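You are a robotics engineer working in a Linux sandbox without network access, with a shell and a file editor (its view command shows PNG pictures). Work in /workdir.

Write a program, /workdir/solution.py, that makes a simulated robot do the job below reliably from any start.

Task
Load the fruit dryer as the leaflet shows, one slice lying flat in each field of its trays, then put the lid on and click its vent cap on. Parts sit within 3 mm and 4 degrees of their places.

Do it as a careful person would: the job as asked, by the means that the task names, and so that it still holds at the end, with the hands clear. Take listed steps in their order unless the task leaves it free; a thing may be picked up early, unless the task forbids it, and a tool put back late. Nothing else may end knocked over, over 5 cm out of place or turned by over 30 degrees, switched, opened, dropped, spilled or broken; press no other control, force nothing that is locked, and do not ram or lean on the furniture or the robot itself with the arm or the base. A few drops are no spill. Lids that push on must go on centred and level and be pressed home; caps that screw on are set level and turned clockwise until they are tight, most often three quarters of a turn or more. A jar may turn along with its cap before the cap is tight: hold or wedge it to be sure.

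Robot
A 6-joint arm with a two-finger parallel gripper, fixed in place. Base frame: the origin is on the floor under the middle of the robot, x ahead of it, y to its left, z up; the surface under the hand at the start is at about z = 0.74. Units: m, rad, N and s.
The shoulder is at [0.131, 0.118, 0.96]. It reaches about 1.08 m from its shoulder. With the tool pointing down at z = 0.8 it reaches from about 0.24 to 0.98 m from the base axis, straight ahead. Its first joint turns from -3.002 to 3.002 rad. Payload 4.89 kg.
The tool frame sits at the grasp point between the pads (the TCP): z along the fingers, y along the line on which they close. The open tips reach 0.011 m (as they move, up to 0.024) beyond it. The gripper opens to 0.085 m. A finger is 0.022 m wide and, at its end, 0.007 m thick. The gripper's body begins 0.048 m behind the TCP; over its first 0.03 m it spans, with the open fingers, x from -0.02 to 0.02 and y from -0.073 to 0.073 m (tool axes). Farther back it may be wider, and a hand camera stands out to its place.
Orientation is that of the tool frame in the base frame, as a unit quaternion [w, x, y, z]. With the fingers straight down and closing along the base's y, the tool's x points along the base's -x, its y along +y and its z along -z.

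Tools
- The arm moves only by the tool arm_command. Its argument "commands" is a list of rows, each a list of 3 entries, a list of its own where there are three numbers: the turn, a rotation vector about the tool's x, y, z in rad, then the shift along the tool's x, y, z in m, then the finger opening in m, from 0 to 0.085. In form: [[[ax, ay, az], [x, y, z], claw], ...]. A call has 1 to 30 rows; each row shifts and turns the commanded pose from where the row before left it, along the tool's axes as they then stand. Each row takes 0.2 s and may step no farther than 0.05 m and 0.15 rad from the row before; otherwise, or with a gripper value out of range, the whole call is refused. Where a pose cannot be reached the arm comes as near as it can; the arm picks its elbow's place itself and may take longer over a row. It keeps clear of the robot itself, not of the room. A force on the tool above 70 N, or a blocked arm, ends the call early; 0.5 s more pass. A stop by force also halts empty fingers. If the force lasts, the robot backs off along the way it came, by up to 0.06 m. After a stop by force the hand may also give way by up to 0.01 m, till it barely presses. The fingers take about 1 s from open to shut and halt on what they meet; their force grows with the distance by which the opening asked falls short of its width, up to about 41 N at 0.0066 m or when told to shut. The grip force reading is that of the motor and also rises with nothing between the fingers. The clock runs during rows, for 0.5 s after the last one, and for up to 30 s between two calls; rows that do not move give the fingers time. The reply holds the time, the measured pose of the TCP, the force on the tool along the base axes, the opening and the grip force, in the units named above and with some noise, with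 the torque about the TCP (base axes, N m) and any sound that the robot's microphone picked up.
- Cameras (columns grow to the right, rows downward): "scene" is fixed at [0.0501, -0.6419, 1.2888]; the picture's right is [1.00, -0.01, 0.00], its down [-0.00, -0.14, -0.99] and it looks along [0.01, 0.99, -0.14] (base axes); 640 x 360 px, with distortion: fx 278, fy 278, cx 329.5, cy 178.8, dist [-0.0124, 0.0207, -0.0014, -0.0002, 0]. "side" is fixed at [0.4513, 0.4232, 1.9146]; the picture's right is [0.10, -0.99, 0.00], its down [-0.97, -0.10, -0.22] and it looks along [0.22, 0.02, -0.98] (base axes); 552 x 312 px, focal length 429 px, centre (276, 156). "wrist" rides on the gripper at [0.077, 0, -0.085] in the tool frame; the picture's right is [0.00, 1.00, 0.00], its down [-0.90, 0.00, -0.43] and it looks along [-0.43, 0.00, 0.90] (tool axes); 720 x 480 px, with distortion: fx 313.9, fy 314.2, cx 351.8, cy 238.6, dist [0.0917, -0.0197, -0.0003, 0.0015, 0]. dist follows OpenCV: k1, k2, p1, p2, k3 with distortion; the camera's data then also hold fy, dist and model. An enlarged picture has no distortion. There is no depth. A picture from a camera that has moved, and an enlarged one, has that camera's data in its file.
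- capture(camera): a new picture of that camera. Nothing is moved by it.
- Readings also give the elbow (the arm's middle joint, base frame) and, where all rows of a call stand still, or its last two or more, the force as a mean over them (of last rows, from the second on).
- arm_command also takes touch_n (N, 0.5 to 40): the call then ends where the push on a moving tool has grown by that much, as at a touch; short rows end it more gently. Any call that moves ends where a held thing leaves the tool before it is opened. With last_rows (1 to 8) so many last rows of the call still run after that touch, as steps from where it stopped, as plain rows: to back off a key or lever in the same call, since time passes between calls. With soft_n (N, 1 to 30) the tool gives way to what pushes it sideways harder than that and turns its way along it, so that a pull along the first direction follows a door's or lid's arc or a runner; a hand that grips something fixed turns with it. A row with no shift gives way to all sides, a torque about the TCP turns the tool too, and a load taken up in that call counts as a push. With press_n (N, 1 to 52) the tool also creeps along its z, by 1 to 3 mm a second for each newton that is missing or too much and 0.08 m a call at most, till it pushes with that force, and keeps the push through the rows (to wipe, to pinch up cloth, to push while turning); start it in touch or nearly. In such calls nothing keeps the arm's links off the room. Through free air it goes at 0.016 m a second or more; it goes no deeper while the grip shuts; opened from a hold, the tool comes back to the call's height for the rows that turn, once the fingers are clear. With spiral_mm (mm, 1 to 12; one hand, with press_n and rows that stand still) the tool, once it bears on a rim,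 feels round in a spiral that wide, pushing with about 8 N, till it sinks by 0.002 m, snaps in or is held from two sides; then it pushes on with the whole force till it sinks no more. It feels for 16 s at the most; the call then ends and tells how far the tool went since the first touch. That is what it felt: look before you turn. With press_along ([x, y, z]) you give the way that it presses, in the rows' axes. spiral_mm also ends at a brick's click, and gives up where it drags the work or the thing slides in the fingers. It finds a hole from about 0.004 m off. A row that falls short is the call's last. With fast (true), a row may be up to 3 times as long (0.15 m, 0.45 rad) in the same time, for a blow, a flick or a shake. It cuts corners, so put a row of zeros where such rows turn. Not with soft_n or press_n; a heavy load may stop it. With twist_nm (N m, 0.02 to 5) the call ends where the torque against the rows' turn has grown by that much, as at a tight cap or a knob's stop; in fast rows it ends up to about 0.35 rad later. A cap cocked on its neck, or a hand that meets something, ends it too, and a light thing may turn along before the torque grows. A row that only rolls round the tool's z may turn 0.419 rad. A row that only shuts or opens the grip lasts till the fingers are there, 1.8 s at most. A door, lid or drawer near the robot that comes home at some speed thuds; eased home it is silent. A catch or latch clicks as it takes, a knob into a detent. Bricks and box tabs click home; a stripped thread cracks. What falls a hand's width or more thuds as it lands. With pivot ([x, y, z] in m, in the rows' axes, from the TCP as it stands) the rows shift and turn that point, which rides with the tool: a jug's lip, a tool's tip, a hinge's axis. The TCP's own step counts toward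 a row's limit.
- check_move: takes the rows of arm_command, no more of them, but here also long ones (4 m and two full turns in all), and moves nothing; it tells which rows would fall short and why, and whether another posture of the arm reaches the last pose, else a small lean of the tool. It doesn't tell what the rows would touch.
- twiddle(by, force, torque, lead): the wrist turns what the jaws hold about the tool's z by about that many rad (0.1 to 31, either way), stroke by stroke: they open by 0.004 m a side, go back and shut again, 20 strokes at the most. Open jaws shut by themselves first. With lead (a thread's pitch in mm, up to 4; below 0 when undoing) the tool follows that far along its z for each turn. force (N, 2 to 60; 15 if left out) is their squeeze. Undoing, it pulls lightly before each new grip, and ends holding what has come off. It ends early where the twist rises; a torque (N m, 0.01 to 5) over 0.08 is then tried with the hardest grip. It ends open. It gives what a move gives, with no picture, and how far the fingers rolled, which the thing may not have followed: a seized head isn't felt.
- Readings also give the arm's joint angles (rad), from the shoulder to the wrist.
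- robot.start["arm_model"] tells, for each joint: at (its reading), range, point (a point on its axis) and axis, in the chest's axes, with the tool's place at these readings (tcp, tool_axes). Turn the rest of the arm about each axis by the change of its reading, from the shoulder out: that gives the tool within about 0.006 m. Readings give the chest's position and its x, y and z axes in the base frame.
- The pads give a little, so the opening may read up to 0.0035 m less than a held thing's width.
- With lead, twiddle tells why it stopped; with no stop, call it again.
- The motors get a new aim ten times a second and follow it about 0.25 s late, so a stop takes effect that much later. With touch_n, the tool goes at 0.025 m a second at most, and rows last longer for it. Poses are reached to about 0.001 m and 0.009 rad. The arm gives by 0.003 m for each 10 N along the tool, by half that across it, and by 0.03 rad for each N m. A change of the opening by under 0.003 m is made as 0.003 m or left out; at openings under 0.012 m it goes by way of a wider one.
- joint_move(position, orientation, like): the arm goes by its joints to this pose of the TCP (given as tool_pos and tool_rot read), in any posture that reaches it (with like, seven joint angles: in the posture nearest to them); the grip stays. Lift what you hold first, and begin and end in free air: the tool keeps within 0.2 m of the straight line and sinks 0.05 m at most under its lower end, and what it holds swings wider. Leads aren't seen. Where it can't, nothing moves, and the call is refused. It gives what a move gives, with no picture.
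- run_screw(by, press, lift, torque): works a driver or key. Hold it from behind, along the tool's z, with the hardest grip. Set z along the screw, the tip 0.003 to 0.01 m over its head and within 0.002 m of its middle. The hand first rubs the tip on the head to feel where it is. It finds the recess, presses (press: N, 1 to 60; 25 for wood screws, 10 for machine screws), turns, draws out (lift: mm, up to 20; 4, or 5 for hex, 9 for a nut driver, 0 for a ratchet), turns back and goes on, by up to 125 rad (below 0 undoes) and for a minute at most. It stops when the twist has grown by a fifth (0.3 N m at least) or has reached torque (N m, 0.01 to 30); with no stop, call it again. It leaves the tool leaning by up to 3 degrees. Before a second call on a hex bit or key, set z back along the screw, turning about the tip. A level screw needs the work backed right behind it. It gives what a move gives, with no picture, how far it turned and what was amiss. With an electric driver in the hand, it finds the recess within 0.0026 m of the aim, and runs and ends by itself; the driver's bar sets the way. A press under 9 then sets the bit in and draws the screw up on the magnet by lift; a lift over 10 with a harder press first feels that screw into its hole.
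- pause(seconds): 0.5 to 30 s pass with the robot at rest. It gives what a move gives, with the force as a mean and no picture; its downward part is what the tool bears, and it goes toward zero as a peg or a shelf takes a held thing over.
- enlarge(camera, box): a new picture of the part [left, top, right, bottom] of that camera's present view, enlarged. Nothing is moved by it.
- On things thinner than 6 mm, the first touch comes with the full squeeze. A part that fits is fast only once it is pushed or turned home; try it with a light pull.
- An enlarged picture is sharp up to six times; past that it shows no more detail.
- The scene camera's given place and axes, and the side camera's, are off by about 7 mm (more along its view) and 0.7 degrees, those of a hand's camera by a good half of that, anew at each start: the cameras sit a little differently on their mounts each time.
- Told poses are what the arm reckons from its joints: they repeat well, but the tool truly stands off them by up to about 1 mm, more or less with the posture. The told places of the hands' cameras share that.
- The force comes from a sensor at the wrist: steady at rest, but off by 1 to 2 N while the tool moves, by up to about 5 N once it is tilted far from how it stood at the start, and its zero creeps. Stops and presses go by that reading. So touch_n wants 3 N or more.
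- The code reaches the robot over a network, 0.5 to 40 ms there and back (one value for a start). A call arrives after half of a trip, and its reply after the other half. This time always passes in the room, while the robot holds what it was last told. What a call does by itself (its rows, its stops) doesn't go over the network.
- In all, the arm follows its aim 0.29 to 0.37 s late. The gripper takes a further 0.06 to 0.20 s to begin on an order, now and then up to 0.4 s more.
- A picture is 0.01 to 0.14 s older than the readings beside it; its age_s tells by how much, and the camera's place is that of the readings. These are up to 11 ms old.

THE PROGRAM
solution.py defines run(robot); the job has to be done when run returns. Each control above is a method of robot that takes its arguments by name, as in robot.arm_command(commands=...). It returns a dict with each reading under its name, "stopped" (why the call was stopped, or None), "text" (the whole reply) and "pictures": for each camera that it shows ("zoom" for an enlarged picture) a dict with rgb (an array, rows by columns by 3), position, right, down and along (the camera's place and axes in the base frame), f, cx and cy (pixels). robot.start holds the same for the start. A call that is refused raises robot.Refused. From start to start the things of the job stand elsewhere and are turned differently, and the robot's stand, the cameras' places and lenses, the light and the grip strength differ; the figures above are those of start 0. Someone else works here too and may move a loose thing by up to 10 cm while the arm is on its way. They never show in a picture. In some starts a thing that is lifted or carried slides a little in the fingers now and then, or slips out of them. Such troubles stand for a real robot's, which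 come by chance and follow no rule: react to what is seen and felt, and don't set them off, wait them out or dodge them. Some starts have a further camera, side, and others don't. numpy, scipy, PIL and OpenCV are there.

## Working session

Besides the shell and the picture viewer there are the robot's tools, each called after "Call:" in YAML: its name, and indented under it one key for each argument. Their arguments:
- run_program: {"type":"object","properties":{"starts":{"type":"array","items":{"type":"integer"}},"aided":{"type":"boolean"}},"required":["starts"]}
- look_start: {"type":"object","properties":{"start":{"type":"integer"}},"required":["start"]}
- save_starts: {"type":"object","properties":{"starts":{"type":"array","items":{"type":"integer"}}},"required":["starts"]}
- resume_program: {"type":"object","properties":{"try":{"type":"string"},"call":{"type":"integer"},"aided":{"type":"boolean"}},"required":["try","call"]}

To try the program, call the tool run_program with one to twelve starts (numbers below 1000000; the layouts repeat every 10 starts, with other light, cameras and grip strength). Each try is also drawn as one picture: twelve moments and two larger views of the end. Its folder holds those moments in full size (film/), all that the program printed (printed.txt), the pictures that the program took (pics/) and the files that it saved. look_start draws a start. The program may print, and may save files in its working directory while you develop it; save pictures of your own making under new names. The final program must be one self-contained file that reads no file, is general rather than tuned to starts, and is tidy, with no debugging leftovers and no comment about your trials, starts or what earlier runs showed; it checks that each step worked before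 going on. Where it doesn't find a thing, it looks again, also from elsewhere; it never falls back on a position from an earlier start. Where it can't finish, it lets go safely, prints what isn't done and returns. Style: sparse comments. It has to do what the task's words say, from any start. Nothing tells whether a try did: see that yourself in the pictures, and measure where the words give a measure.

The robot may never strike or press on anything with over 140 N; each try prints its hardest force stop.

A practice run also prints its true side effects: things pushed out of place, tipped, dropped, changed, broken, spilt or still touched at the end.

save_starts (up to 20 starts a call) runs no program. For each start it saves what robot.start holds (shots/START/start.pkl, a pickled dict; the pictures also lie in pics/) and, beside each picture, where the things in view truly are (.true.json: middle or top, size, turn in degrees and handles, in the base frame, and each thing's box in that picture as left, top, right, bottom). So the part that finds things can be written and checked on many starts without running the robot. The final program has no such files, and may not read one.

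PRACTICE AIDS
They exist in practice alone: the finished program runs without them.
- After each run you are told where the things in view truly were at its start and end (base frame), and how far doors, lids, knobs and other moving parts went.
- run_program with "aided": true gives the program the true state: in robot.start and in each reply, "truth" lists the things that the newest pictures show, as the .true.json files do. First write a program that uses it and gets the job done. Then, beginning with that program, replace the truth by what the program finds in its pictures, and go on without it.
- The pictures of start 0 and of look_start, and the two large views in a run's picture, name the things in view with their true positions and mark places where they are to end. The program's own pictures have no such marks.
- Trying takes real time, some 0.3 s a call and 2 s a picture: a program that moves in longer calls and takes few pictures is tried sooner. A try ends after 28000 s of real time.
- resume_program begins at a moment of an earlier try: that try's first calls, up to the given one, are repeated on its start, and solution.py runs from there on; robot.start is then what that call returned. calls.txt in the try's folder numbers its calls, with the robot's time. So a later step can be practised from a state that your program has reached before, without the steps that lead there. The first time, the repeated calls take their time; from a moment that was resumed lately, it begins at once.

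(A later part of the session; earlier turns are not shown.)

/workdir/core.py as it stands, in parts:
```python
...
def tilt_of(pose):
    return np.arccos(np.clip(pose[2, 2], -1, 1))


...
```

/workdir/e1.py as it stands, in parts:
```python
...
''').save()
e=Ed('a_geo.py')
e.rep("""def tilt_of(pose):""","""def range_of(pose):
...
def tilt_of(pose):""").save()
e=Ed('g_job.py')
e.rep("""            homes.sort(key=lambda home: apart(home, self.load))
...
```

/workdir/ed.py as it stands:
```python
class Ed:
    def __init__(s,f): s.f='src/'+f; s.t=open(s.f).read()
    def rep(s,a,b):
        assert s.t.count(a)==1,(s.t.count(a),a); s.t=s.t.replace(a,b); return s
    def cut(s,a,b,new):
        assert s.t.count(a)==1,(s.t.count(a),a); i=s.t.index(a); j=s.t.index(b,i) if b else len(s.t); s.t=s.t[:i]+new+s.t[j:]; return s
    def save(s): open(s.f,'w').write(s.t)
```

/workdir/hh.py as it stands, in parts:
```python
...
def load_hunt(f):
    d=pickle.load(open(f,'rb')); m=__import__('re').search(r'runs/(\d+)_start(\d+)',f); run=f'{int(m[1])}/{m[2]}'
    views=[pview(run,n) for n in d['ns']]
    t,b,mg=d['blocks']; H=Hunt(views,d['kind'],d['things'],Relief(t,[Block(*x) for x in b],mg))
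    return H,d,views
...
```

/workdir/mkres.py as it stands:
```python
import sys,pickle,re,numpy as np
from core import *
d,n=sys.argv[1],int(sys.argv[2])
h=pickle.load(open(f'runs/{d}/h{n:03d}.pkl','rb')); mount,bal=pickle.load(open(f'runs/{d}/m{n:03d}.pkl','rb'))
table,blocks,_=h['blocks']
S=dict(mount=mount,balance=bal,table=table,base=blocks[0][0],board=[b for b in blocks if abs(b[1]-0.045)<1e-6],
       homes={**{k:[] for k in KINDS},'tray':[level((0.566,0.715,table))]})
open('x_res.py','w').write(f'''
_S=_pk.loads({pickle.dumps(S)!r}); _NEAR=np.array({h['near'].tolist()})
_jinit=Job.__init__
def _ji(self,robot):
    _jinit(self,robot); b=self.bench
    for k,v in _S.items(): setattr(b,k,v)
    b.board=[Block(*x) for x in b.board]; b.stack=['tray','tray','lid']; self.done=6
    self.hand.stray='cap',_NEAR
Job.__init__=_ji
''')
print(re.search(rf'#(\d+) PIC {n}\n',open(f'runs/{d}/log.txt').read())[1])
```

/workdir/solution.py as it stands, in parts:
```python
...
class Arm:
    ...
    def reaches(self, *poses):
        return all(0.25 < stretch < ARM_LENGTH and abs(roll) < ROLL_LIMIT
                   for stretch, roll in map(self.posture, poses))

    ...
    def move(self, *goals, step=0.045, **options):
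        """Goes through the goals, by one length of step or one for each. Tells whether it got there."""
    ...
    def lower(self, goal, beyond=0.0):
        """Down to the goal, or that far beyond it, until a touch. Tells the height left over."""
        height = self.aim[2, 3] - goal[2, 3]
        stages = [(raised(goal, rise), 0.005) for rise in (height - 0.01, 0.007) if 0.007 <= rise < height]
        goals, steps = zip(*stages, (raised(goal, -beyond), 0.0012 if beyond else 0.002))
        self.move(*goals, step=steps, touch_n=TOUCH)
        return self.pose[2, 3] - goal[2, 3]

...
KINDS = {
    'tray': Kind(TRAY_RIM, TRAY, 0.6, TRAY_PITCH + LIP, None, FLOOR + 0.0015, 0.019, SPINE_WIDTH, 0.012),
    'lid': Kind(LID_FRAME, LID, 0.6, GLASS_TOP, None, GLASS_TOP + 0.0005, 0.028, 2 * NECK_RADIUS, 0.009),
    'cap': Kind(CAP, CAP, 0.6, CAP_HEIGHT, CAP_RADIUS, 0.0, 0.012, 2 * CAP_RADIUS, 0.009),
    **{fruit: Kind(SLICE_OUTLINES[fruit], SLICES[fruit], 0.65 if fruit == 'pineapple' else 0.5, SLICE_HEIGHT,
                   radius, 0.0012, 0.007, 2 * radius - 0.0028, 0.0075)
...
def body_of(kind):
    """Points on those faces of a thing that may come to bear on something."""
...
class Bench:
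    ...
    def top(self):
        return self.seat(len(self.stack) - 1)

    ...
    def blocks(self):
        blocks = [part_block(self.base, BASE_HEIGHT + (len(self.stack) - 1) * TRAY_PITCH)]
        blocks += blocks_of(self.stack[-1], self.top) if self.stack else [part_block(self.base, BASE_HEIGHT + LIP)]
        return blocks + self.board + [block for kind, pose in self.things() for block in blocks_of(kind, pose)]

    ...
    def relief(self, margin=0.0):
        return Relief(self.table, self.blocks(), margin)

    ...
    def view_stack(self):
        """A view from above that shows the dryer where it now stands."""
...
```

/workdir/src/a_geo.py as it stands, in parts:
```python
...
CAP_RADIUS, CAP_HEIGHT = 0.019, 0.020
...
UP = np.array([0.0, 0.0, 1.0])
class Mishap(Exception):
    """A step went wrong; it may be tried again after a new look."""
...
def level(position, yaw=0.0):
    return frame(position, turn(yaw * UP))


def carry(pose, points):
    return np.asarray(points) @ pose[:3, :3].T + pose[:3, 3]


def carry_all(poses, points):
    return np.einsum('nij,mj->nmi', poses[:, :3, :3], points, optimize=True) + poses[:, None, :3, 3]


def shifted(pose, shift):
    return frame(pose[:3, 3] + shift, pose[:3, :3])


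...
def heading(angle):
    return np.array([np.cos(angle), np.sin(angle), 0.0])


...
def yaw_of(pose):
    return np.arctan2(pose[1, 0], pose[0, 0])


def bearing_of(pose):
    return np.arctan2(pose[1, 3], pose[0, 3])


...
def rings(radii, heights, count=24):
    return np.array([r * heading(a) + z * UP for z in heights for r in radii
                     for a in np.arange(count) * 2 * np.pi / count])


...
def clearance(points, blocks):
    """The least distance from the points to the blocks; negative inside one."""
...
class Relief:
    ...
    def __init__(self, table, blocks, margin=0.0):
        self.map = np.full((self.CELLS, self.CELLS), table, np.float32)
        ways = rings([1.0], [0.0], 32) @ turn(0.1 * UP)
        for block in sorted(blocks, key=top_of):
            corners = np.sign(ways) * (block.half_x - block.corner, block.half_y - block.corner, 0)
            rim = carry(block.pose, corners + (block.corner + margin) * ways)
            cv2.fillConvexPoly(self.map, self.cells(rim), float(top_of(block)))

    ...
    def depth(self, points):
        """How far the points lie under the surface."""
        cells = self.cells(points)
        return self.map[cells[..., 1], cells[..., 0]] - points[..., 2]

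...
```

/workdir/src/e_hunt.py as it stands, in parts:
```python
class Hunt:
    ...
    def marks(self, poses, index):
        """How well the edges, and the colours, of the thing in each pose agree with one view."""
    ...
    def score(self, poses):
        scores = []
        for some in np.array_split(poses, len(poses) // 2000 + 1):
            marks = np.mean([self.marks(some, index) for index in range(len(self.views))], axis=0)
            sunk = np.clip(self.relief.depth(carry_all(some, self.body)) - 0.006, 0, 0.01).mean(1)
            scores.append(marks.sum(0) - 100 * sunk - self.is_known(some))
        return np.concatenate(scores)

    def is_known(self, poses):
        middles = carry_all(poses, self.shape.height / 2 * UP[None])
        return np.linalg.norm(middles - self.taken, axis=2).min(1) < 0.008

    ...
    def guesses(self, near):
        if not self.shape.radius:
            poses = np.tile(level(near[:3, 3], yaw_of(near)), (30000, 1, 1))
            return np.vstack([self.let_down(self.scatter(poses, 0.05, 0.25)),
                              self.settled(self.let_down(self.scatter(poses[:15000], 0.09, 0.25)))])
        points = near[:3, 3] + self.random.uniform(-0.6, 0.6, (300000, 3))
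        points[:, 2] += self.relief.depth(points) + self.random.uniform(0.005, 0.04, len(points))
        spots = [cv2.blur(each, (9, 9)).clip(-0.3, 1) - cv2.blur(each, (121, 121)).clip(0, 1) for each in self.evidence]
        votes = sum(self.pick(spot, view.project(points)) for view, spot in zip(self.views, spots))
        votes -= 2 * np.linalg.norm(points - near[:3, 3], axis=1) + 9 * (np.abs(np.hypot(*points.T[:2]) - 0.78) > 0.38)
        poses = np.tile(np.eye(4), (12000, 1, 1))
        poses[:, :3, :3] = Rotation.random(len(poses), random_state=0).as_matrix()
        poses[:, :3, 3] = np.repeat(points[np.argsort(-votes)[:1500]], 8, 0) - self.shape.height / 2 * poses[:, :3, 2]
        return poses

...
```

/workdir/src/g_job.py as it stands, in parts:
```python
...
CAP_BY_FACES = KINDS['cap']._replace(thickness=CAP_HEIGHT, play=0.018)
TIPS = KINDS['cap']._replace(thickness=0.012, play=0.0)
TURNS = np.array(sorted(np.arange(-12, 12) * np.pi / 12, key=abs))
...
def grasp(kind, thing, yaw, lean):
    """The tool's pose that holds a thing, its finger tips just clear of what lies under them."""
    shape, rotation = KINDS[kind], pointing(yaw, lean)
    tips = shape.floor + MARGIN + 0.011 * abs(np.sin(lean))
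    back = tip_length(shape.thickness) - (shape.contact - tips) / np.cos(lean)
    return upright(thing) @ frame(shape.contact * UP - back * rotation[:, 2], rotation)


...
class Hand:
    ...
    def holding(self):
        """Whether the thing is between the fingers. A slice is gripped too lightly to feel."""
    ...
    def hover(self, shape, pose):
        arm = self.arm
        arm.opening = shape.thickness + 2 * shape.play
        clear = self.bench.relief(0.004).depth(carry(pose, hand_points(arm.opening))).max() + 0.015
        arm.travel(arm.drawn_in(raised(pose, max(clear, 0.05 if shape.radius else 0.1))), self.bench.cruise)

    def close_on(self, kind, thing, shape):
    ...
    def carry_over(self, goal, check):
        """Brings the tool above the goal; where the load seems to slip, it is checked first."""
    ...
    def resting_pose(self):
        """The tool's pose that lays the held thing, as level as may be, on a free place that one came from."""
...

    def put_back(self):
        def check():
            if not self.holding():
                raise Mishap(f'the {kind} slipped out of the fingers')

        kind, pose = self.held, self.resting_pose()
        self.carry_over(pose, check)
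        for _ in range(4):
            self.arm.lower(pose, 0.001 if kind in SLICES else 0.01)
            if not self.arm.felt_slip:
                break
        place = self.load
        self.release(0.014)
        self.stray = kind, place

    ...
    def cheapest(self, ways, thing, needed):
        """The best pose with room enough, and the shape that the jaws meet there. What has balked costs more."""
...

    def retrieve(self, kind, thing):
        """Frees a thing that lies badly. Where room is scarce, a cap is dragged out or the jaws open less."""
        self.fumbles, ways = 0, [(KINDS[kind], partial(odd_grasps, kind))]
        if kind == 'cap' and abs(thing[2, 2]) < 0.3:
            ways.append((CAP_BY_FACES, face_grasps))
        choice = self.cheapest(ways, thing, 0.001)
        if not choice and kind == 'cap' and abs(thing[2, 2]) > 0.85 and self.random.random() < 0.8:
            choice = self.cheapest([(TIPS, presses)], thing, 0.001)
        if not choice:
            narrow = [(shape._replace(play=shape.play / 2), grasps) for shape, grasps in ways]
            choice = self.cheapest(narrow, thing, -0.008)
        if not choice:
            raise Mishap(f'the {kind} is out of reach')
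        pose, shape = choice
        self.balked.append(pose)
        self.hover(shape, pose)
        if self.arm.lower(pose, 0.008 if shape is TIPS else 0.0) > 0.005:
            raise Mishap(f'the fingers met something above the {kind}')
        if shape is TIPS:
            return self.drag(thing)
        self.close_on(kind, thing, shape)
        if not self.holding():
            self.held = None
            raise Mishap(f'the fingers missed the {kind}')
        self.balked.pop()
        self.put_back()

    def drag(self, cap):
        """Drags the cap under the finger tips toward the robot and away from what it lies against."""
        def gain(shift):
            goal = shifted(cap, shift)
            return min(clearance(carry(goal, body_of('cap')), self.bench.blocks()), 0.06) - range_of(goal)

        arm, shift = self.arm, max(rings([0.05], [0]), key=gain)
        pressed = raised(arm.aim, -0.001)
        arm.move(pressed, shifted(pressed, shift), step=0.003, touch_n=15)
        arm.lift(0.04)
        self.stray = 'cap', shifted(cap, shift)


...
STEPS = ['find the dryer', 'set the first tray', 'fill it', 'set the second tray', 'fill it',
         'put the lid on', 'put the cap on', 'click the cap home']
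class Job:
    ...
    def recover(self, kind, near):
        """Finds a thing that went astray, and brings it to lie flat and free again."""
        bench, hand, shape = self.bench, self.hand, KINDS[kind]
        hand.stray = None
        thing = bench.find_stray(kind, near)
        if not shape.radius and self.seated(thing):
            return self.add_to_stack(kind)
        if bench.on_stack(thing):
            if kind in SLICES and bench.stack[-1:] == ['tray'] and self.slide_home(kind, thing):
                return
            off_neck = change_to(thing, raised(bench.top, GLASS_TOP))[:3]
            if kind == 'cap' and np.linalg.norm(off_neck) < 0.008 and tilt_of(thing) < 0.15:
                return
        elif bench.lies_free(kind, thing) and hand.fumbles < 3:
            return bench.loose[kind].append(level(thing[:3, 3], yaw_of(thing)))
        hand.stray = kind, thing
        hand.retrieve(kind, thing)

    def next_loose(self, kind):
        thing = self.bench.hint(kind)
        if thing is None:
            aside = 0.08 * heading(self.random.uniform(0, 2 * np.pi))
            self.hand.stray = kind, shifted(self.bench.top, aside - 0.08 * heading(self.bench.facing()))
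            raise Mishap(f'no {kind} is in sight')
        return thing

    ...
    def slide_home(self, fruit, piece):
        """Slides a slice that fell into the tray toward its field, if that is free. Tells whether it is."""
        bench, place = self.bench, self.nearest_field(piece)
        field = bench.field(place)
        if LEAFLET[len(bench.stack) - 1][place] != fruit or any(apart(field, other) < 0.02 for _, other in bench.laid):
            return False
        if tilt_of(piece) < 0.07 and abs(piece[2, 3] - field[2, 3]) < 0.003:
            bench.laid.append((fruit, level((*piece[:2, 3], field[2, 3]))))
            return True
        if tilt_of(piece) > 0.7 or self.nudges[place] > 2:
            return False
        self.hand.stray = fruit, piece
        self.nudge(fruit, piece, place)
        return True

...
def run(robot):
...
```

View /workdir/v/a.png

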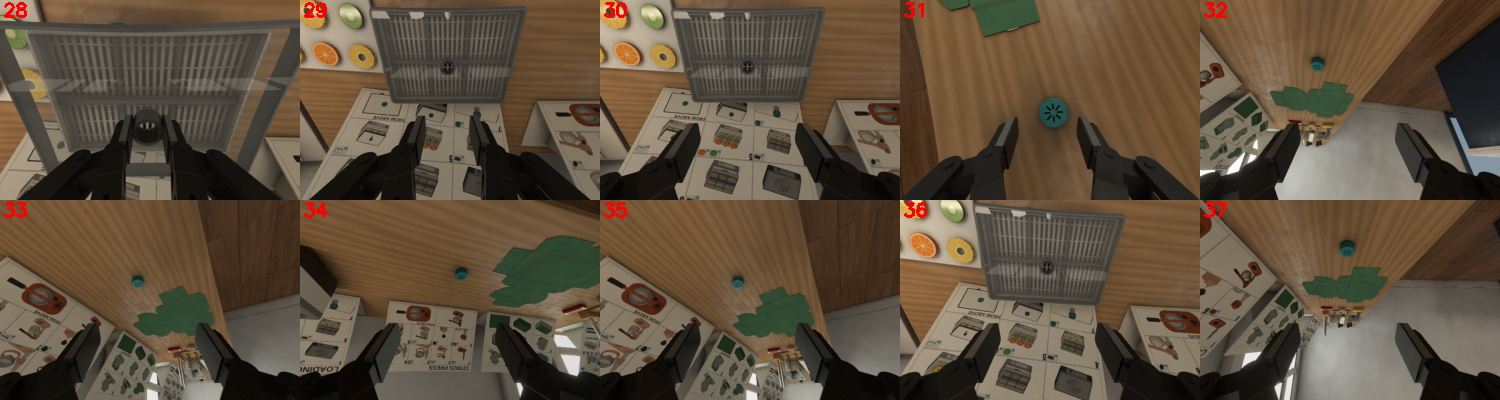

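```bash
cd /workdir && grep -n "^LID\|^NECK" -A3 src/b_vis.py | head -24; python - <<'E'
from ed import Ed
Ed('e_hunt.py').rep('''- 0.78) > 0.38)''','''- 0.8) > 0.4)''').rep('''            sunk = np.clip(self.relief.depth(carry_all(some, self.body)) - 0.006, 0, 0.01).mean(1)
            scores.append(marks.sum(0) - 100 * sunk - self.is_known(some))
''','''            body = carry_all(some, self.body)
            sunk = np.clip(self.relief.depth(body) - 0.006, 0, 0.01).mean(1)
            in_table = np.clip(self.relief.table - body[..., 2].min(1) - 0.006, 0, 0.01)
            scores.append(marks.sum(0) - 100 * sunk - 40 * in_table - self.is_known(some))
''').save()
Ed('a_geo.py').rep('''        self.map = np.full((self.CELLS, self.CELLS), table, np.float32)
''','''        self.table, self.map = table, np.full((self.CELLS, self.CELLS), table, np.float32)
''').save()
s=open('src/g_job.py').read()
a=s.index('    def retrieve(self'); b=s.index('    def drag(self')
s=s[:a]+'''    def way_to_free(self, kind, thing):
        """For a thing that lies badly, if within reach. Where room is scarce, a cap is dragged or the jaws open less."""
        ways = [(KINDS[kind], partial(odd_grasps, kind))]
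        if kind == 'cap' and abs(thing[2, 2]) < 0.3:
            ways.append((CAP_BY_FACES, face_grasps))
        choice = self.cheapest(ways, thing, 0.001)
        if not choice and kind == 'cap' and abs(thing[2, 2]) > 0.85 and self.random.random() < 0.8:
            choice = self.cheapest([(TIPS, presses)], thing, 0.001)
        narrow = [(shape._replace(play=shape.play / 2), grasps) for shape, grasps in ways]
        return choice or self.cheapest(narrow, thing, -0.008)

    def go_down(self, kind, pose, shape, beyond=0.0):
        self.balked.append(pose)
        self.hover(shape, pose)
        if self.arm.lower(pose, beyond) > 0.005:
            raise Mishap(f'the fingers met something above the {kind}')

    def seize(self, kind, thing, pose, shape):
        """Grips a thing from that pose, by touch alone."""
        self.go_down(kind, pose, shape)
        self.close_on(kind, thing, shape)
        if not self.holding():
            self.held = None
            raise Mishap(f'the fingers missed the {kind}')
        self.balked.pop()

'''+s[b:]
open('src/g_job.py','w').write(s)
Ed('g_job.py').rep('''    def drag(self, cap):
        """Drags the cap under the finger tips toward''','''    def drag(self, cap, pose):
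        """Drags the cap under the finger tips toward''').rep('''        arm, shift = self.arm, max(rings([0.05], [0]), key=gain)
''','''        arm, shift = self.arm, max(rings([0.05], [0]), key=gain)
        self.go_down('cap', pose, TIPS, 0.008)
''').rep('''    def put_back(self):
        def check():
            if not self.holding():
                raise Mishap(f'the {kind} slipped out of the fingers')

        kind, pose = self.held, self.resting_pose()
        self.carry_over(pose, check)
''','''    def check_grip(self):
        if not self.holding():
            raise Mishap(f'the {self.held} slipped out of the fingers')

    def put_back(self):
        kind, pose = self.held, self.resting_pose()
        self.carry_over(pose, self.check_grip)
''').rep('''        hand.stray = kind, thing
        hand.retrieve(kind, thing)
''','''        self.retrieve(kind, thing)

    def retrieve(self, kind, thing):
        """Moves a thing that lies askew, on others or out of the way toward a place where it lies free."""
        hand = self.hand
        hand.stray, hand.fumbles = (kind, thing), 0
        pose, shape = hand.way_to_free(kind, thing) or (None, None)
        if shape is TIPS:
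            hand.drag(thing, pose)
        elif shape:
            hand.seize(kind, thing, pose, shape)
            hand.put_back()
        elif kind == 'cap' and 'lid' in self.bench.stack:
            self.rake(thing)
        else:
            raise Mishap(f'the {kind} is out of reach')

    def way_to_rake(self, cap, pull):
        """The tool's pose on the lid, and its pose when a far corner of the lid hangs over the cap."""
        arm, bench = self.arm, self.bench
        middle, dryer = carry(cap, CAP_HEIGHT / 2 * UP), bench.blocks()
        corners = [np.array([x, y, 0]) for x, y in product((-0.083, 0.083), (-0.047, 0.047))]
        corner = min(corners, key=lambda corner: pull @ bench.top[:3, :3] @ corner)
        for lean, turned in product(np.arange(0, 0.78, 0.05), TURNS[:9]):
            lid = level(middle + (middle[2] - bench.table - 0.01) * UP, yaw_of(bench.top) + turned) @ level(-corner)
            goal = grasp('lid', lid, bearing_of(cap), lean)
            pose = bench.top @ np.linalg.inv(lid) @ goal
            if arm.reaches(pose, goal) and all(clearance(carry(lid, body_of('lid')) + share * pull, dryer) > 0.015
                                               for share in (0, 0.5, 1)):
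                return pose, goal
        raise Mishap('the cap is out of reach')

    def rake(self, cap):
        """Takes the lid off again, and with its rim draws in a cap that lies beyond the hand's reach."""
        arm, bench, hand = self.arm, self.bench, self.hand
        bench.view_stack()
        pull = -0.13 * heading(bearing_of(cap))
        pose, goal = self.way_to_rake(cap, pull)
        hand.seize('lid', bench.top, pose, KINDS['lid'])
        bench.stack.pop()
        bench.loose['cap'], self.done = [cap], STEPS.index('put the lid on')
        hand.carry_over(goal, hand.check_grip)
        if arm.lower(goal) < 0.003:
            arm.move(shifted(goal, pull), step=0.008, touch_n=8)
            bench.loose['cap'] = [shifted(cap, 0.9 * pull)]
        hand.put_back()
''').rep('''                self.hand.stray = fruit, piece
                self.hand.retrieve(fruit, piece)
''','''                self.retrieve(fruit, piece)
''').save()
E
python build.py; cp keep_clean.py solution.py; cat hh.py | head -30
```

```text
46:LID_FRAME = np.vstack([outline(0, FRAME_TOP, (0, 0.3, 1)), outline(0.005, FRAME_TOP, (0, -0.3, -1))])
47:NECK = np.vstack([circle(NECK_BORE, NECK_TOP, LIGHTER, 90, slant=AVERTED),
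48-                  circle(NECK_BORE, NECK_TOP, ANY, 45, slant=FACING, reach=0.02),
49-                  circle(NECK_RADIUS, NECK_TOP, ANY, 45, slant=AVERTED, reach=0.003)])
50:LID = np.vstack([NECK, outline(0, FRAME_TOP, ANY, slant=(-9, 0.03)), outline(0, 0, ANY, slant=(0.03, 9)),
51-                 outline(0.005, FRAME_TOP, ANY, slant=(-0.1, 9), reach=0.02),
52-                 outline(0.003, 0, ANY, slant=(-9, -0.2), reach=0.02)])
53-CAP = np.vstack([circle(CAP_RADIUS, CAP_HEIGHT, (0, 1, 0.3), slant=(-9, 0)),
from dv import *
def load_hunt(f):
    d=pickle.load(open(f,'rb')); m=__import__('re').search(r'runs/(\d+)_start(\d+)',f); run=f'{int(m[1])}/{m[2]}'
    views=[pview(run,n) for n in d['ns']]
    t,b,mg=d['blocks']; H=Hunt(views,d['kind'],d['things'],Relief(t,[Block(*x) for x in b],mg))
    return H,d,views
def versus(H,views,pose):
    c=carry(pose,UP*{'tray':0.0165,'lid':0.018}.get(H.kind,H.shape.height/2))
    T=[(np.linalg.norm(x['centre']-c),x['tilt'],x['centre']) for v in views for x in v.truth or [] if H.kind in x['name']]
    if not T: return 'no truth'
    e,t,cc=min(T); return f'err {e*1e3:.1f} tilt {np.degrees(tilt_of(pose)):.1f}/{t}'
if __name__=='__main__':
  for f in sorted(glob.glob(sys.argv[1])):
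    H,d,views=load_hunt(f); p=d['found'][0]; t=time.time()
    print(f[5:],d['kind'],versus(H,views,p),'->',versus(H,views,H.polish(p)),round(time.time()-t,2))
```

```bash
cd /workdir && python - <<'E'
from ed import Ed
s=open('src/g_job.py').read()
a=s.index('    def way_to_rake(self'); b=s.index('    def next_loose(self')
s=s[:a]+'''    def way_to_rake(self, cap, pull):
        """The tool's pose on the lid, and its pose when a far corner of the lid hangs over the cap."""
        top, blocks = self.bench.top, self.bench.blocks()
        corners = [np.array([x, y, -0.01]) for x, y in product((-0.083, 0.083), (-0.047, 0.047))]
        corner = min(corners, key=lambda corner: pull @ top[:3, :3] @ corner)
        for lean, turned in product(np.arange(0, 0.72, 0.05), TURNS[:9]):
            lid = level(cap[:3, 3], yaw_of(top) + turned) @ level(-corner)
            goal = grasp('lid', lid, bearing_of(cap), lean)
            pose, swept = top @ np.linalg.inv(lid) @ goal, carry(lid, body_of('lid'))
            if self.arm.reaches(pose, goal) and clearance(np.vstack([swept, swept + pull]), blocks) > 0.015:
                return pose, goal
        raise Mishap('the cap is out of reach')

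    def rake(self, thing):
        """Takes the lid off again, and with its rim draws in a cap that lies beyond the hand's reach."""
        arm, bench, hand = self.arm, self.bench, self.hand
        middle = carry(thing, CAP_HEIGHT / 2 * UP)
        cap = level(middle + (middle[2] - bench.table - CAP_HEIGHT) * UP)
        pull = -0.13 * heading(bearing_of(cap))
        bench.view_stack()
        pose, goal = self.way_to_rake(cap, pull)
        hand.seize('lid', bench.top, pose, KINDS['lid'])
        bench.stack.pop()
        bench.loose['cap'], self.done = [cap], STEPS.index('put the lid on')
        hand.carry_over(goal, hand.check_grip)
        if arm.lower(goal) < 0.003:
            arm.move(shifted(goal, pull), step=0.008, touch_n=8)
            bench.loose['cap'] = [shifted(cap, 0.9 * pull)]
        hand.put_back()

'''+s[b:]
open('src/g_job.py','w').write(s)
E
python build.py && sed -i "s/'tray':\[level((0.566,0.715,table))\]/'tray':[level((0.566,0.715,table))],'lid':[level((0.568,0.44,table),1.5)]/" mkres.py && python mkres.py 048_start19 37 && echo 'LEAFLET[:] = [{}, {}]' >> x_res.py && python build.py dbg.py x_res.py && cat > t61.py <<'E'
from hh import *
for f in sorted(glob.glob('runs/048_start19/h0[34]*.pkl'))+sorted(glob.glob('runs/042_start[127]/h*.pkl'))[:14]+sorted(glob.glob('runs/048_start1[34]/h0[123]*.pkl')):
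    H,d,views=load_hunt(f); p,s=H.run(d['near']); q,t=d['found']
    mid=lambda p:carry(p,H.shape.height/2*UP)
    print(f[5:],d['kind'],f'{t:.2f}->{s:.2f} moved {np.linalg.norm(mid(p)-mid(q))*1e3:.1f} tilt {np.degrees(tilt_of(q)):.0f}->{np.degrees(tilt_of(p)):.0f}',flush=True)
E
python t61.py
```

```text
100
048_start19/h032.pkl cap 1.56->1.55 moved 0.1 tilt 2->2
048_start19/h037.pkl cap 1.53->1.54 moved 1.5 tilt 59->2
048_start19/h041.pkl cap 1.55->1.55 moved 0.0 tilt 1->1
048_start19/h046.pkl cap 1.52->1.52 moved 1.1 tilt 60->2
042_start1/h044.pkl pineapple 1.82->1.82 moved 0.0 tilt 1->1
042_start1/h054.pkl tray 0.68->0.68 moved 0.0 tilt 0->0
042_start1/h069.pkl kiwi 1.56->1.55 moved 0.0 tilt 29->29
042_start1/h074.pkl kiwi 1.79->1.79 moved 0.0 tilt 1->1
042_start1/h083.pkl orange 1.35->1.35 moved 0.0 tilt 1->1
042_start1/h088.pkl orange 1.46->1.46 moved 0.0 tilt 0->1
042_start1/h097.pkl orange 1.38->1.38 moved 0.0 tilt 18->18
042_start1/h102.pkl orange 1.53->1.53 moved 0.0 tilt 1->1
042_start1/h124.pkl kiwi 1.28->1.27 moved 0.0 tilt 25->25
042_start1/h128.pkl kiwi 1.20->1.20 moved 0.0 tilt 26->26
042_start1/h132.pkl kiwi 1.51->1.51 moved 0.0 tilt 26->26
042_start1/h136.pkl kiwi 1.20->1.19 moved 0.0 tilt 27->27
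042_start1/h140.pkl kiwi 1.50->1.50 moved 0.0 tilt 28->28
042_start1/h144.pkl kiwi 1.81->1.81 moved 0.0 tilt 2->2
048_start13/h028.pkl lid 0.76->0.76 moved 0.1 tilt 0->0
048_start14/h023.pkl tray 0.73->0.73 moved 0.0 tilt 1->1
048_start14/h032.pkl tray 0.76->0.76 moved 0.0 tilt 0->0
```

```bash
cd /workdir; ls; wc -l src/*.py; cat build.py; cat x_res.py
```

```text
bt.py
build.py
c0.npy
chk.py
core.py
dbg.py
dbg_survey.py
dev.py
dv.py
e1.py
ed.py
endm.py
gs.py
haz.py
hh.py
hh2.py
hl.py
keep_clean.py
keep_solution.py
lg.py
lib0.py
mkres.py
mont.py
o0.txt
o1.txt
pics
pics.py
pm.py
res.py
runs
sg.py
shots
solution.py
src
src_v1
src_v2
st466.pkl
start0
t1.py
t10.py
t11.py
t12.py
t13.py
t14.py
t15.py
t16.py
t17.py
t18.py
t19.py
t2.py
t20.py
t21.py
t22.py
t23.py
t24.py
t25.py
t26.py
t27.py
t28.py
t29.py
t3.py
t30.py
t31.py
t32.py
t33.py
t34.py
t35.py
t36.py
t37.py
t38.py
t39.py
t4.py
t40.py
t41.py
t42.py
t43.py
t44.py
t45.py
t46.py
t47.py
t48.py
t49.py
t5.py
t50.py
t51.py
t52.py
t53.py
t54.py
t55.py
t56.py
t57.py
t58.py
t59.py
t6.py
t60.py
t61.py
t7.py
t8.py
t9.py
tr.py
v
x_466.py
x_cap.py
x_drop.py
x_end.py
x_far.py
x_grip.py
x_grip2.py
x_haz.py
x_res.py
x_skip.py
x_trace.py
  227 src/a_geo.py
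  352 src/b_vis.py
  152 src/c_arm.py
   66 src/d_things.py
  181 src/e_hunt.py
  255 src/f_bench.py
  701 src/g_job.py
 1934 total
import sys,glob
src=''.join(open(f).read() for f in sorted(glob.glob('src/[a-y]_*.py'))).rstrip()+'\n'
open('core.py','w').write(src)
extra=''.join(open(f).read() for f in sys.argv[1:])
open('solution.py','w').write(src+extra)

_S=_pk.loads(b'\x80\x04\x95Q\r\x00\x00\x00\x00\x00\x00}\x94(\x8c\x05mount\x94\x8c\x16numpy._core.multiarray\x94\x8c\x0c_reconstruct\x94\x93\x94\x8c\x05numpy\x94\x8c\x07ndarray\x94\x93\x94K\x00\x85\x94C\x01b\x94\x87\x94R\x94(K\x01K\x04K\x04\x86\x94h\x05\x8c\x05dtype\x94\x93\x94\x8c\x02f8\x94\x89\x88\x87\x94R\x94(K\x03\x8c\x01<\x94NNNJ\xff\xff\xff\xffJ\xff\xff\xff\xffK\x00t\x94b\x89C\x80\xd5\x00L\xdf\xf1\xff\xef?\x06\xf0\x9fBN\x11n\xbf\x1e\xd8S\x14\x85n\x05\xbf\xb9W$r9\xc6G\xbf\n\xc0\x1c~\xe2\x10n?\xc6+H\xe5\xdf\xff\xef?=)u\x18\x04\xf6p\xbf\x13\x8d\xbc\x1b>\xf7C?\x10V\xf4\x95Wf\r?\xd5\x85\xa6U\xd4\xf5p?i/\xb9\x04\xee\xff\xef?\xee\xdc\x19DzKc?\x00\x00\x00\x00\x00\x00\x00\x00\x00\x00\x00\x00\x00\x00\x00\x00\x00\x00\x00\x00\x00\x00\x00\x00\x00\x00\x00\x00\x00\x00\xf0?\x94t\x94b\x8c\x07balance\x94h\x04h\x07K\x00\x85\x94h\t\x87\x94R\x94(K\x01K\x03\x85\x94h\x11\x89C\x18N\x99\x1a\xe5\xac\t\xee?\xd7\xf4\xe1\x86\xaa\x93\xef?C\xe0\x950\x04^\xf1?\x94t\x94b\x8c\x05table\x94h\x02\x8c\x06scalar\x94\x93\x94h\x0e\x8c\x02f8\x94\x89\x88\x87\x94R\x94(K\x03h\x12NNNJ\xff\xff\xff\xffJ\xff\xff\xff\xffK\x00t\x94bC\x086\x074\xb3\xec\xa8\xe7?\x94\x86\x94R\x94\x8c\x04base\x94h\x04h\x07K\x00\x85\x94h\t\x87\x94R\x94(K\x01K\x04K\x04\x86\x94h\x0e\x8c\x02f8\x94\x89\x88\x87\x94R\x94(K\x03h\x12NNNJ\xff\xff\xff\xffJ\xff\xff\xff\xffK\x00t\x94b\x89C\x80M\xc5\x90\xcc\xd8\x1d`\xbf}l\x05\xf1\xfb\xff\xef?\x00\x00\x00\x00\x00\x00\x00\x00\xda\x8c$\xed\x0f\x9a\xe8?}l\x05\xf1\xfb\xff\xef\xbfM\xc5\x90\xcc\xd8\x1d`\xbf\x00\x00\x00\x00\x00\x00\x00\x00\xf2\x16\xe9\xa8.\x1d\xdd?\x00\x00\x00\x00\x00\x00\x00\x00\x00\x00\x00\x00\x00\x00\x00\x00\x00\x00\x00\x00\x00\x00\xf0?6\x074\xb3\xec\xa8\xe7?\x00\x00\x00\x00\x00\x00\x00\x00\x00\x00\x00\x00\x00\x00\x00\x00\x00\x00\x00\x00\x00\x00\x00\x00\x00\x00\x00\x00\x00\x00\xf0?\x94t\x94b\x8c\x05board\x94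]\x94((h\x04h\x07K\x00\x85\x94h\t\x87\x94R\x94(K\x01K\x04K\x04\x86\x94h.\x89C\x80i.\x7fc\xbe\xbc2?\x16\xa1\x0e\xea\xff\xff\xef?\x00\x00\x00\x00\x00\x00\x00\x00&\xb7\xbb\xe7?\xe2\xe8?\x16\xa1\x0e\xea\xff\xff\xef\xbfi.\x7fc\xbe\xbc2?\x00\x00\x00\x00\x00\x00\x00\x00\x12\xa6\x81\xe0\xf9\xb9\xce?\x00\x00\x00\x00\x00\x00\x00\x00\x00\x00\x00\x00\x00\x00\x00\x00\x00\x00\x00\x00\x00\x00\xf0?6\x074\xb3\xec\xa8\xe7?\x00\x00\x00\x00\x00\x00\x00\x00\x00\x00\x00\x00\x00\x00\x00\x00\x00\x00\x00\x00\x00\x00\x00\x00\x00\x00\x00\x00\x00\x00\xf0?\x94t\x94bG?\xa7\n=p\xa3\xd7\nG?\xa7\n=p\xa3\xd7\nG?\x88\x93t\xbcj~\xfaG?\x84z\xe1G\xae\x14{t\x94(h\x04h\x07K\x00\x85\x94h\t\x87\x94R\x94(K\x01K\x04K\x04\x86\x94h.\x89C\x80i.\x7fc\xbe\xbc2?\x16\xa1\x0e\xea\xff\xff\xef?\x00\x00\x00\x00\x00\x00\x00\x00\x88*R32\x9c\xe8?\x16\xa1\x0e\xea\xff\xff\xef\xbfi.\x7fc\xbe\xbc2?\x00\x00\x00\x00\x00\x00\x00\x00\x02\x9f\xb4\x048\x93\xb2?\x00\x00\x00\x00\x00\x00\x00\x00\x00\x00\x00\x00\x00\x00\x00\x00\x00\x00\x00\x00\x00\x00\xf0?6\x074\xb3\xec\xa8\xe7?\x00\x00\x00\x00\x00\x00\x00\x00\x00\x00\x00\x00\x00\x00\x00\x00\x00\x00\x00\x00\x00\x00\x00\x00\x00\x00\x00\x00\x00\x00\xf0?\x94t\x94bG?\xa7\n=p\xa3\xd7\nG?\xa7\n=p\xa3\xd7\nG?\x88\x93t\xbcj~\xfaG?\x84z\xe1G\xae\x14{t\x94(h\x04h\x07K\x00\x85\x94h\t\x87\x94R\x94(K\x01K\x04K\x04\x86\x94h.\x89C\x80i.\x7fc\xbe\xbc2?\x16\xa1\x0e\xea\xff\xff\xef?\x00\x00\x00\x00\x00\x00\x00\x00\x0c\xce\xf8\xc0=\x83\xe3?\x16\xa1\x0e\xea\xff\xff\xef\xbfi.\x7fc\xbe\xbc2?\x00\x00\x00\x00\x00\x00\x00\x00\xb1<="\xcd\xd0\xcf?\x00\x00\x00\x00\x00\x00\x00\x00\x00\x00\x00\x00\x00\x00\x00\x00\x00\x00\x00\x00\x00\x00\xf0?6\x074\xb3\xec\xa8\xe7?\x00\x00\x00\x00\x00\x00\x00\x00\x00\x00\x00\x00\x00\x00\x00\x00\x00\x00\x00\x00\x00\x00\x00\x00\x00\x00\x00\x00\x00\x00\xf0?\x94t\x94bG?\xa7\n=p\xa3\xd7\nG?\xa7\n=p\xa3\xd7\nG?\x88\x93t\xbcj~\xfaG?\x84z\xe1G\xae\x14{t\x94(h\x04h\x07K\x00\x85\x94h\t\x87\x94R\x94(K\x01K\x04K\x04\x86\x94h.\x89C\x80i.\x7fc\xbe\xbc2?\x16\xa1\x0e\xea\xff\xff\xef?\x00\x00\x00\x00\x00\x00\x00\x00\xd7\xa8#G\x83\xb1\xe0?\x16\xa1\x0e\xea\xff\xff\xef\xbfi.\x7fc\xbe\xbc2?\x00\x00\x00\x00\x00\x00\x00\x00\x08f\xa6\xf19\x8f\xc5?\x00\x00\x00\x00\x00\x00\x00\x00\x00\x00\x00\x00\x00\x00\x00\x00\x00\x00\x00\x00\x00\x00\xf0?6\x074\xb3\xec\xa8\xe7?\x00\x00\x00\x00\x00\x00\x00\x00\x00\x00\x00\x00\x00\x00\x00\x00\x00\x00\x00\x00\x00\x00\x00\x00\x00\x00\x00\x00\x00\x00\xf0?\x94t\x94bG?\xa7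\n=p\xa3\xd7\nG?\xa7\n=p\xa3\xd7\nG?\x88\x93t\xbcj~\xfaG?\x84z\xe1G\xae\x14{t\x94(h\x04h\x07K\x00\x85\x94h\t\x87\x94R\x94(K\x01K\x04K\x04\x86\x94h.\x89C\x80i.\x7fc\xbe\xbc2?\x16\xa1\x0e\xea\xff\xff\xef?\x00\x00\x00\x00\x00\x00\x00\x00\xb2\xec\xa0\x17\xbd\t\xe6?\x16\xa1\x0e\xea\xff\xff\xef\xbfi.\x7fc\xbe\xbc2?\x00\x00\x00\x00\x00\x00\x00\x00\xe4\xde-K+u\xc4?\x00\x00\x00\x00\x00\x00\x00\x00\x00\x00\x00\x00\x00\x00\x00\x00\x00\x00\x00\x00\x00\x00\xf0?6\x074\xb3\xec\xa8\xe7?\x00\x00\x00\x00\x00\x00\x00\x00\x00\x00\x00\x00\x00\x00\x00\x00\x00\x00\x00\x00\x00\x00\x00\x00\x00\x00\x00\x00\x00\x00\xf0?\x94t\x94bG?\xa7\n=p\xa3\xd7\nG?\xa7\n=p\xa3\xd7\nG?\x88\x93t\xbcj~\xfaG?\x84z\xe1G\xae\x14{t\x94(h\x04h\x07K\x00\x85\x94h\t\x87\x94R\x94(K\x01K\x04K\x04\x86\x94h.\x89C\x80i.\x7fc\xbe\xbc2?\x16\xa1\x0e\xea\xff\xff\xef?\x00\x00\x00\x00\x00\x00\x00\x00\x02N\x04&\x85\x8c\xe0?\x16\xa1\x0e\xea\xff\xff\xef\xbfi.\x7fc\xbe\xbc2?\x00\x00\x00\x00\x00\x00\x00\x00\xdd\x03\xe0\xec\xbb\xbe\xb5?\x00\x00\x00\x00\x00\x00\x00\x00\x00\x00\x00\x00\x00\x00\x00\x00\x00\x00\x00\x00\x00\x00\xf0?6\x074\xb3\xec\xa8\xe7?\x00\x00\x00\x00\x00\x00\x00\x00\x00\x00\x00\x00\x00\x00\x00\x00\x00\x00\x00\x00\x00\x00\x00\x00\x00\x00\x00\x00\x00\x00\xf0?\x94t\x94bG?\xa7\n=p\xa3\xd7\nG?\xa7\n=p\xa3\xd7\nG?\x88\x93t\xbcj~\xfaG?\x84z\xe1G\xae\x14{t\x94(h\x04h\x07K\x00\x85\x94h\t\x87\x94R\x94(K\x01K\x04K\x04\x86\x94h.\x89C\x80i.\x7fc\xbe\xbc2?\x16\xa1\x0e\xea\xff\xff\xef?\x00\x00\x00\x00\x00\x00\x00\x00\xc5\x969\x8e\xac\xbe\xe8?\x16\xa1\x0e\xea\xff\xff\xef\xbfi.\x7fc\xbe\xbc2?\x00\x00\x00\x00\x00\x00\x00\x00\xf3c\xa1\x148\x00\xc4?\x00\x00\x00\x00\x00\x00\x00\x00\x00\x00\x00\x00\x00\x00\x00\x00\x00\x00\x00\x00\x00\x00\xf0?6\x074\xb3\xec\xa8\xe7?\x00\x00\x00\x00\x00\x00\x00\x00\x00\x00\x00\x00\x00\x00\x00\x00\x00\x00\x00\x00\x00\x00\x00\x00\x00\x00\x00\x00\x00\x00\xf0?\x94t\x94bG?\xa7\n=p\xa3\xd7\nG?\xa7\n=p\xa3\xd7\nG?\x88\x93t\xbcj~\xfaG?\x84z\xe1G\xae\x14{t\x94(h\x04h\x07K\x00\x85\x94h\t\x87\x94R\x94(K\x01K\x04K\x04\x86\x94h.\x89C\x80i.\x7fc\xbe\xbc2?\x16\xa1\x0e\xea\xff\xff\xef?\x00\x00\x00\x00\x00\x00\x00\x00\xe0\x88\xf9\xf5\xac\xd3\xe0?\x16\xa1\x0e\xea\xff\xff\xef\xbfi.\x7fc\xbe\xbc2?\x00\x00\x00\x00\x00\x00\x00\x00\xebb\x98F\xca/\xd0?\x00\x00\x00\x00\x00\x00\x00\x00\x00\x00\x00\x00\x00\x00\x00\x00\x00\x00\x00\x00\x00\x00\xf0?6\x074\xb3\xec\xa8\xe7?\x00\x00\x00\x00\x00\x00\x00\x00\x00\x00\x00\x00\x00\x00\x0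0\x00\x00\x00\x00\x00\x00\x00\x00\x00\x00\x00\x00\x00\x00\x00\xf0?\x94t\x94bG?\xa7\n=p\xa3\xd7\nG?\xa7\n=p\xa3\xd7\nG?\x88\x93t\xbcj~\xfaG?\x84z\xe1G\xae\x14{t\x94(h\x04h\x07K\x00\x85\x94h\t\x87\x94R\x94(K\x01K\x04K\x04\x86\x94h.\x89C\x80i.\x7fc\xbe\xbc2?\x16\xa1\x0e\xea\xff\xff\xef?\x00\x00\x00\x00\x00\x00\x00\x00\x1d\r\x9a\xcc\x01\xe8\xe5?\x16\xa1\x0e\xea\xff\xff\xef\xbfi.\x7fc\xbe\xbc2?\x00\x00\x00\x00\x00\x00\x00\x00M\xc39\x9e5\x83\xb3?\x00\x00\x00\x00\x00\x00\x00\x00\x00\x00\x00\x00\x00\x00\x00\x00\x00\x00\x00\x00\x00\x00\xf0?6\x074\xb3\xec\xa8\xe7?\x00\x00\x00\x00\x00\x00\x00\x00\x00\x00\x00\x00\x00\x00\x00\x00\x00\x00\x00\x00\x00\x00\x00\x00\x00\x00\x00\x00\x00\x00\xf0?\x94t\x94bG?\xa7\n=p\xa3\xd7\nG?\xa7\n=p\xa3\xd7\nG?\x88\x93t\xbcj~\xfaG?\x84z\xe1G\xae\x14{t\x94(h\x04h\x07K\x00\x85\x94h\t\x87\x94R\x94(K\x01K\x04K\x04\x86\x94h.\x89C\x80i.\x7fc\xbe\xbc2?\x16\xa1\x0e\xea\xff\xff\xef?\x00\x00\x00\x00\x00\x00\x00\x00\xcb\x1d\xe0L\xf22\xe6?\x16\xa1\x0e\xea\xff\xff\xef\xbfi.\x7fc\xbe\xbc2?\x00\x00\x00\x00\x00\x00\x00\x00hj\nk\x03?\xcf?\x00\x00\x00\x00\x00\x00\x00\x00\x00\x00\x00\x00\x00\x00\x00\x00\x00\x00\x00\x00\x00\x00\xf0?6\x074\xb3\xec\xa8\xe7?\x00\x00\x00\x00\x00\x00\x00\x00\x00\x00\x00\x00\x00\x00\x00\x00\x00\x00\x00\x00\x00\x00\x00\x00\x00\x00\x00\x00\x00\x00\xf0?\x94t\x94bG?\xa7\n=p\xa3\xd7\nG?\xa7\n=p\xa3\xd7\nG?\x88\x93t\xbcj~\xfaG?\x84z\xe1G\xae\x14{t\x94(h\x04h\x07K\x00\x85\x94h\t\x87\x94R\x94(K\x01K\x04K\x04\x86\x94h.\x89C\x80i.\x7fc\xbe\xbc2?\x16\xa1\x0e\xea\xff\xff\xef?\x00\x00\x00\x00\x00\x00\x00\x00\x95\xcb\xdf\xb5\xb3`\xe3?\x16\xa1\x0e\xea\xff\xff\xef\xbfi.\x7fc\xbe\xbc2?\x00\x00\x00\x00\x00\x00\x00\x00\xcd\xb8]\x89\xc0\x0f\xc5?\x00\x00\x00\x00\x00\x00\x00\x00\x00\x00\x00\x00\x00\x00\x00\x00\x00\x00\x00\x00\x00\x00\xf0?6\x074\xb3\xec\xa8\xe7?\x00\x00\x00\x00\x00\x00\x00\x00\x00\x00\x00\x00\x00\x00\x00\x00\x00\x00\x00\x00\x00\x00\x00\x00\x00\x00\x00\x00\x00\x00\xf0?\x94t\x94bG?\xa7\n=p\xa3\xd7\nG?\xa7\n=p\xa3\xd7\nG?\x88\x93t\xbcj~\xfaG?\x84z\xe1G\xae\x14{t\x94(h\x04h\x07K\x00\x85\x94h\t\x87\x94R\x94(K\x01K\x04K\x04\x86\x94h.\x89C\x80i.\x7fc\xbe\xbc2?\x16\xa1\x0e\xea\xff\xff\xef?\x00\x00\x00\x00\x00\x00\x00\x00\xd2\xdf`\xecL:\xe3?\x16\xa1\x0e\xea\xff\xff\xef\xbfi.\x7fc\xbe\xbc2?\x00\x00\x00\x00\x00\x00\x00\x00\xabT\x11/\xa4\x9f\xb4?\x00\x00\x00\x00\x00\x00\x00\x00\x00\x00\x00\x00\x00\x00\x00\x00\x00\x00\x00\x00\x00\x00\xf0?6\x074\xb3\xec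\xa8\xe7?\x00\x00\x00\x00\x00\x00\x00\x00\x00\x00\x00\x00\x00\x00\x00\x00\x00\x00\x00\x00\x00\x00\x00\x00\x00\x00\x00\x00\x00\x00\xf0?\x94t\x94bG?\xa7\n=p\xa3\xd7\nG?\xa7\n=p\xa3\xd7\nG?\x88\x93t\xbcj~\xfaG?\x84z\xe1G\xae\x14{t\x94e\x8c\x05homes\x94}\x94(\x8c\x04tray\x94]\x94h\x04h\x07K\x00\x85\x94h\t\x87\x94R\x94(K\x01K\x04K\x04\x86\x94h"\x89C\x80\x00\x00\x00\x00\x00\x00\xf0?\x00\x00\x00\x00\x00\x00\x00\x00\x00\x00\x00\x00\x00\x00\x00\x00\xe9&1\x08\xac\x1c\xe2?\x00\x00\x00\x00\x00\x00\x00\x00\x00\x00\x00\x00\x00\x00\xf0?\x00\x00\x00\x00\x00\x00\x00\x00\xe1z\x14\xaeG\xe1\xe6?\x00\x00\x00\x00\x00\x00\x00\x00\x00\x00\x00\x00\x00\x00\x00\x00\x00\x00\x00\x00\x00\x00\xf0?6\x074\xb3\xec\xa8\xe7?\x00\x00\x00\x00\x00\x00\x00\x00\x00\x00\x00\x00\x00\x00\x00\x00\x00\x00\x00\x00\x00\x00\x00\x00\x00\x00\x00\x00\x00\x00\xf0?\x94t\x94ba\x8c\x03lid\x94]\x94h\x04h\x07K\x00\x85\x94h\t\x87\x94R\x94(K\x01K\x04K\x04\x86\x94h"\x89C\x80\xa7\xf9\xc5O\xd5\x1b\xb2?\x8bm,\x9bz\xeb\xef\xbf\x00\x00\x00\x00\x00\x00\x00\x00\x93\x18\x04V\x0e-\xe2?\x8bm,\x9bz\xeb\xef?\xa7\xf9\xc5O\xd5\x1b\xb2?\x00\x00\x00\x00\x00\x00\x00\x00)\\\x8f\xc2\xf5(\xdc?\x00\x00\x00\x00\x00\x00\x00\x00\x00\x00\x00\x00\x00\x00\x00\x00\x00\x00\x00\x00\x00\x00\xf0?6\x074\xb3\xec\xa8\xe7?\x00\x00\x00\x00\x00\x00\x00\x00\x00\x00\x00\x00\x00\x00\x00\x00\x00\x00\x00\x00\x00\x00\x00\x00\x00\x00\x00\x00\x00\x00\xf0?\x94t\x94ba\x8c\x03cap\x94]\x94\x8c\tpineapple\x94]\x94\x8c\x06orange\x94]\x94\x8c\x04kiwi\x94]\x94uu.'); _NEAR=np.array([[0.9867558251700476, -0.16221264282718054, 0.0, 0.6648316667159744], [0.16221264282718054, 0.9867558251700476, 0.0, 0.9644790070923984], [0.0, 0.0, 1.0, 0.7394572757997724], [0.0, 0.0, 0.0, 1.0]])
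_jinit=Job.__init__
def _ji(self,robot):
    _jinit(self,robot); b=self.bench
    for k,v in _S.items(): setattr(b,k,v)
    b.board=[Block(*x) for x in b.board]; b.stack=['tray','tray','lid']; self.done=6
    self.hand.stray='cap',_NEAR
Job.__init__=_ji
LEAFLET[:] = [{}, {}]
```

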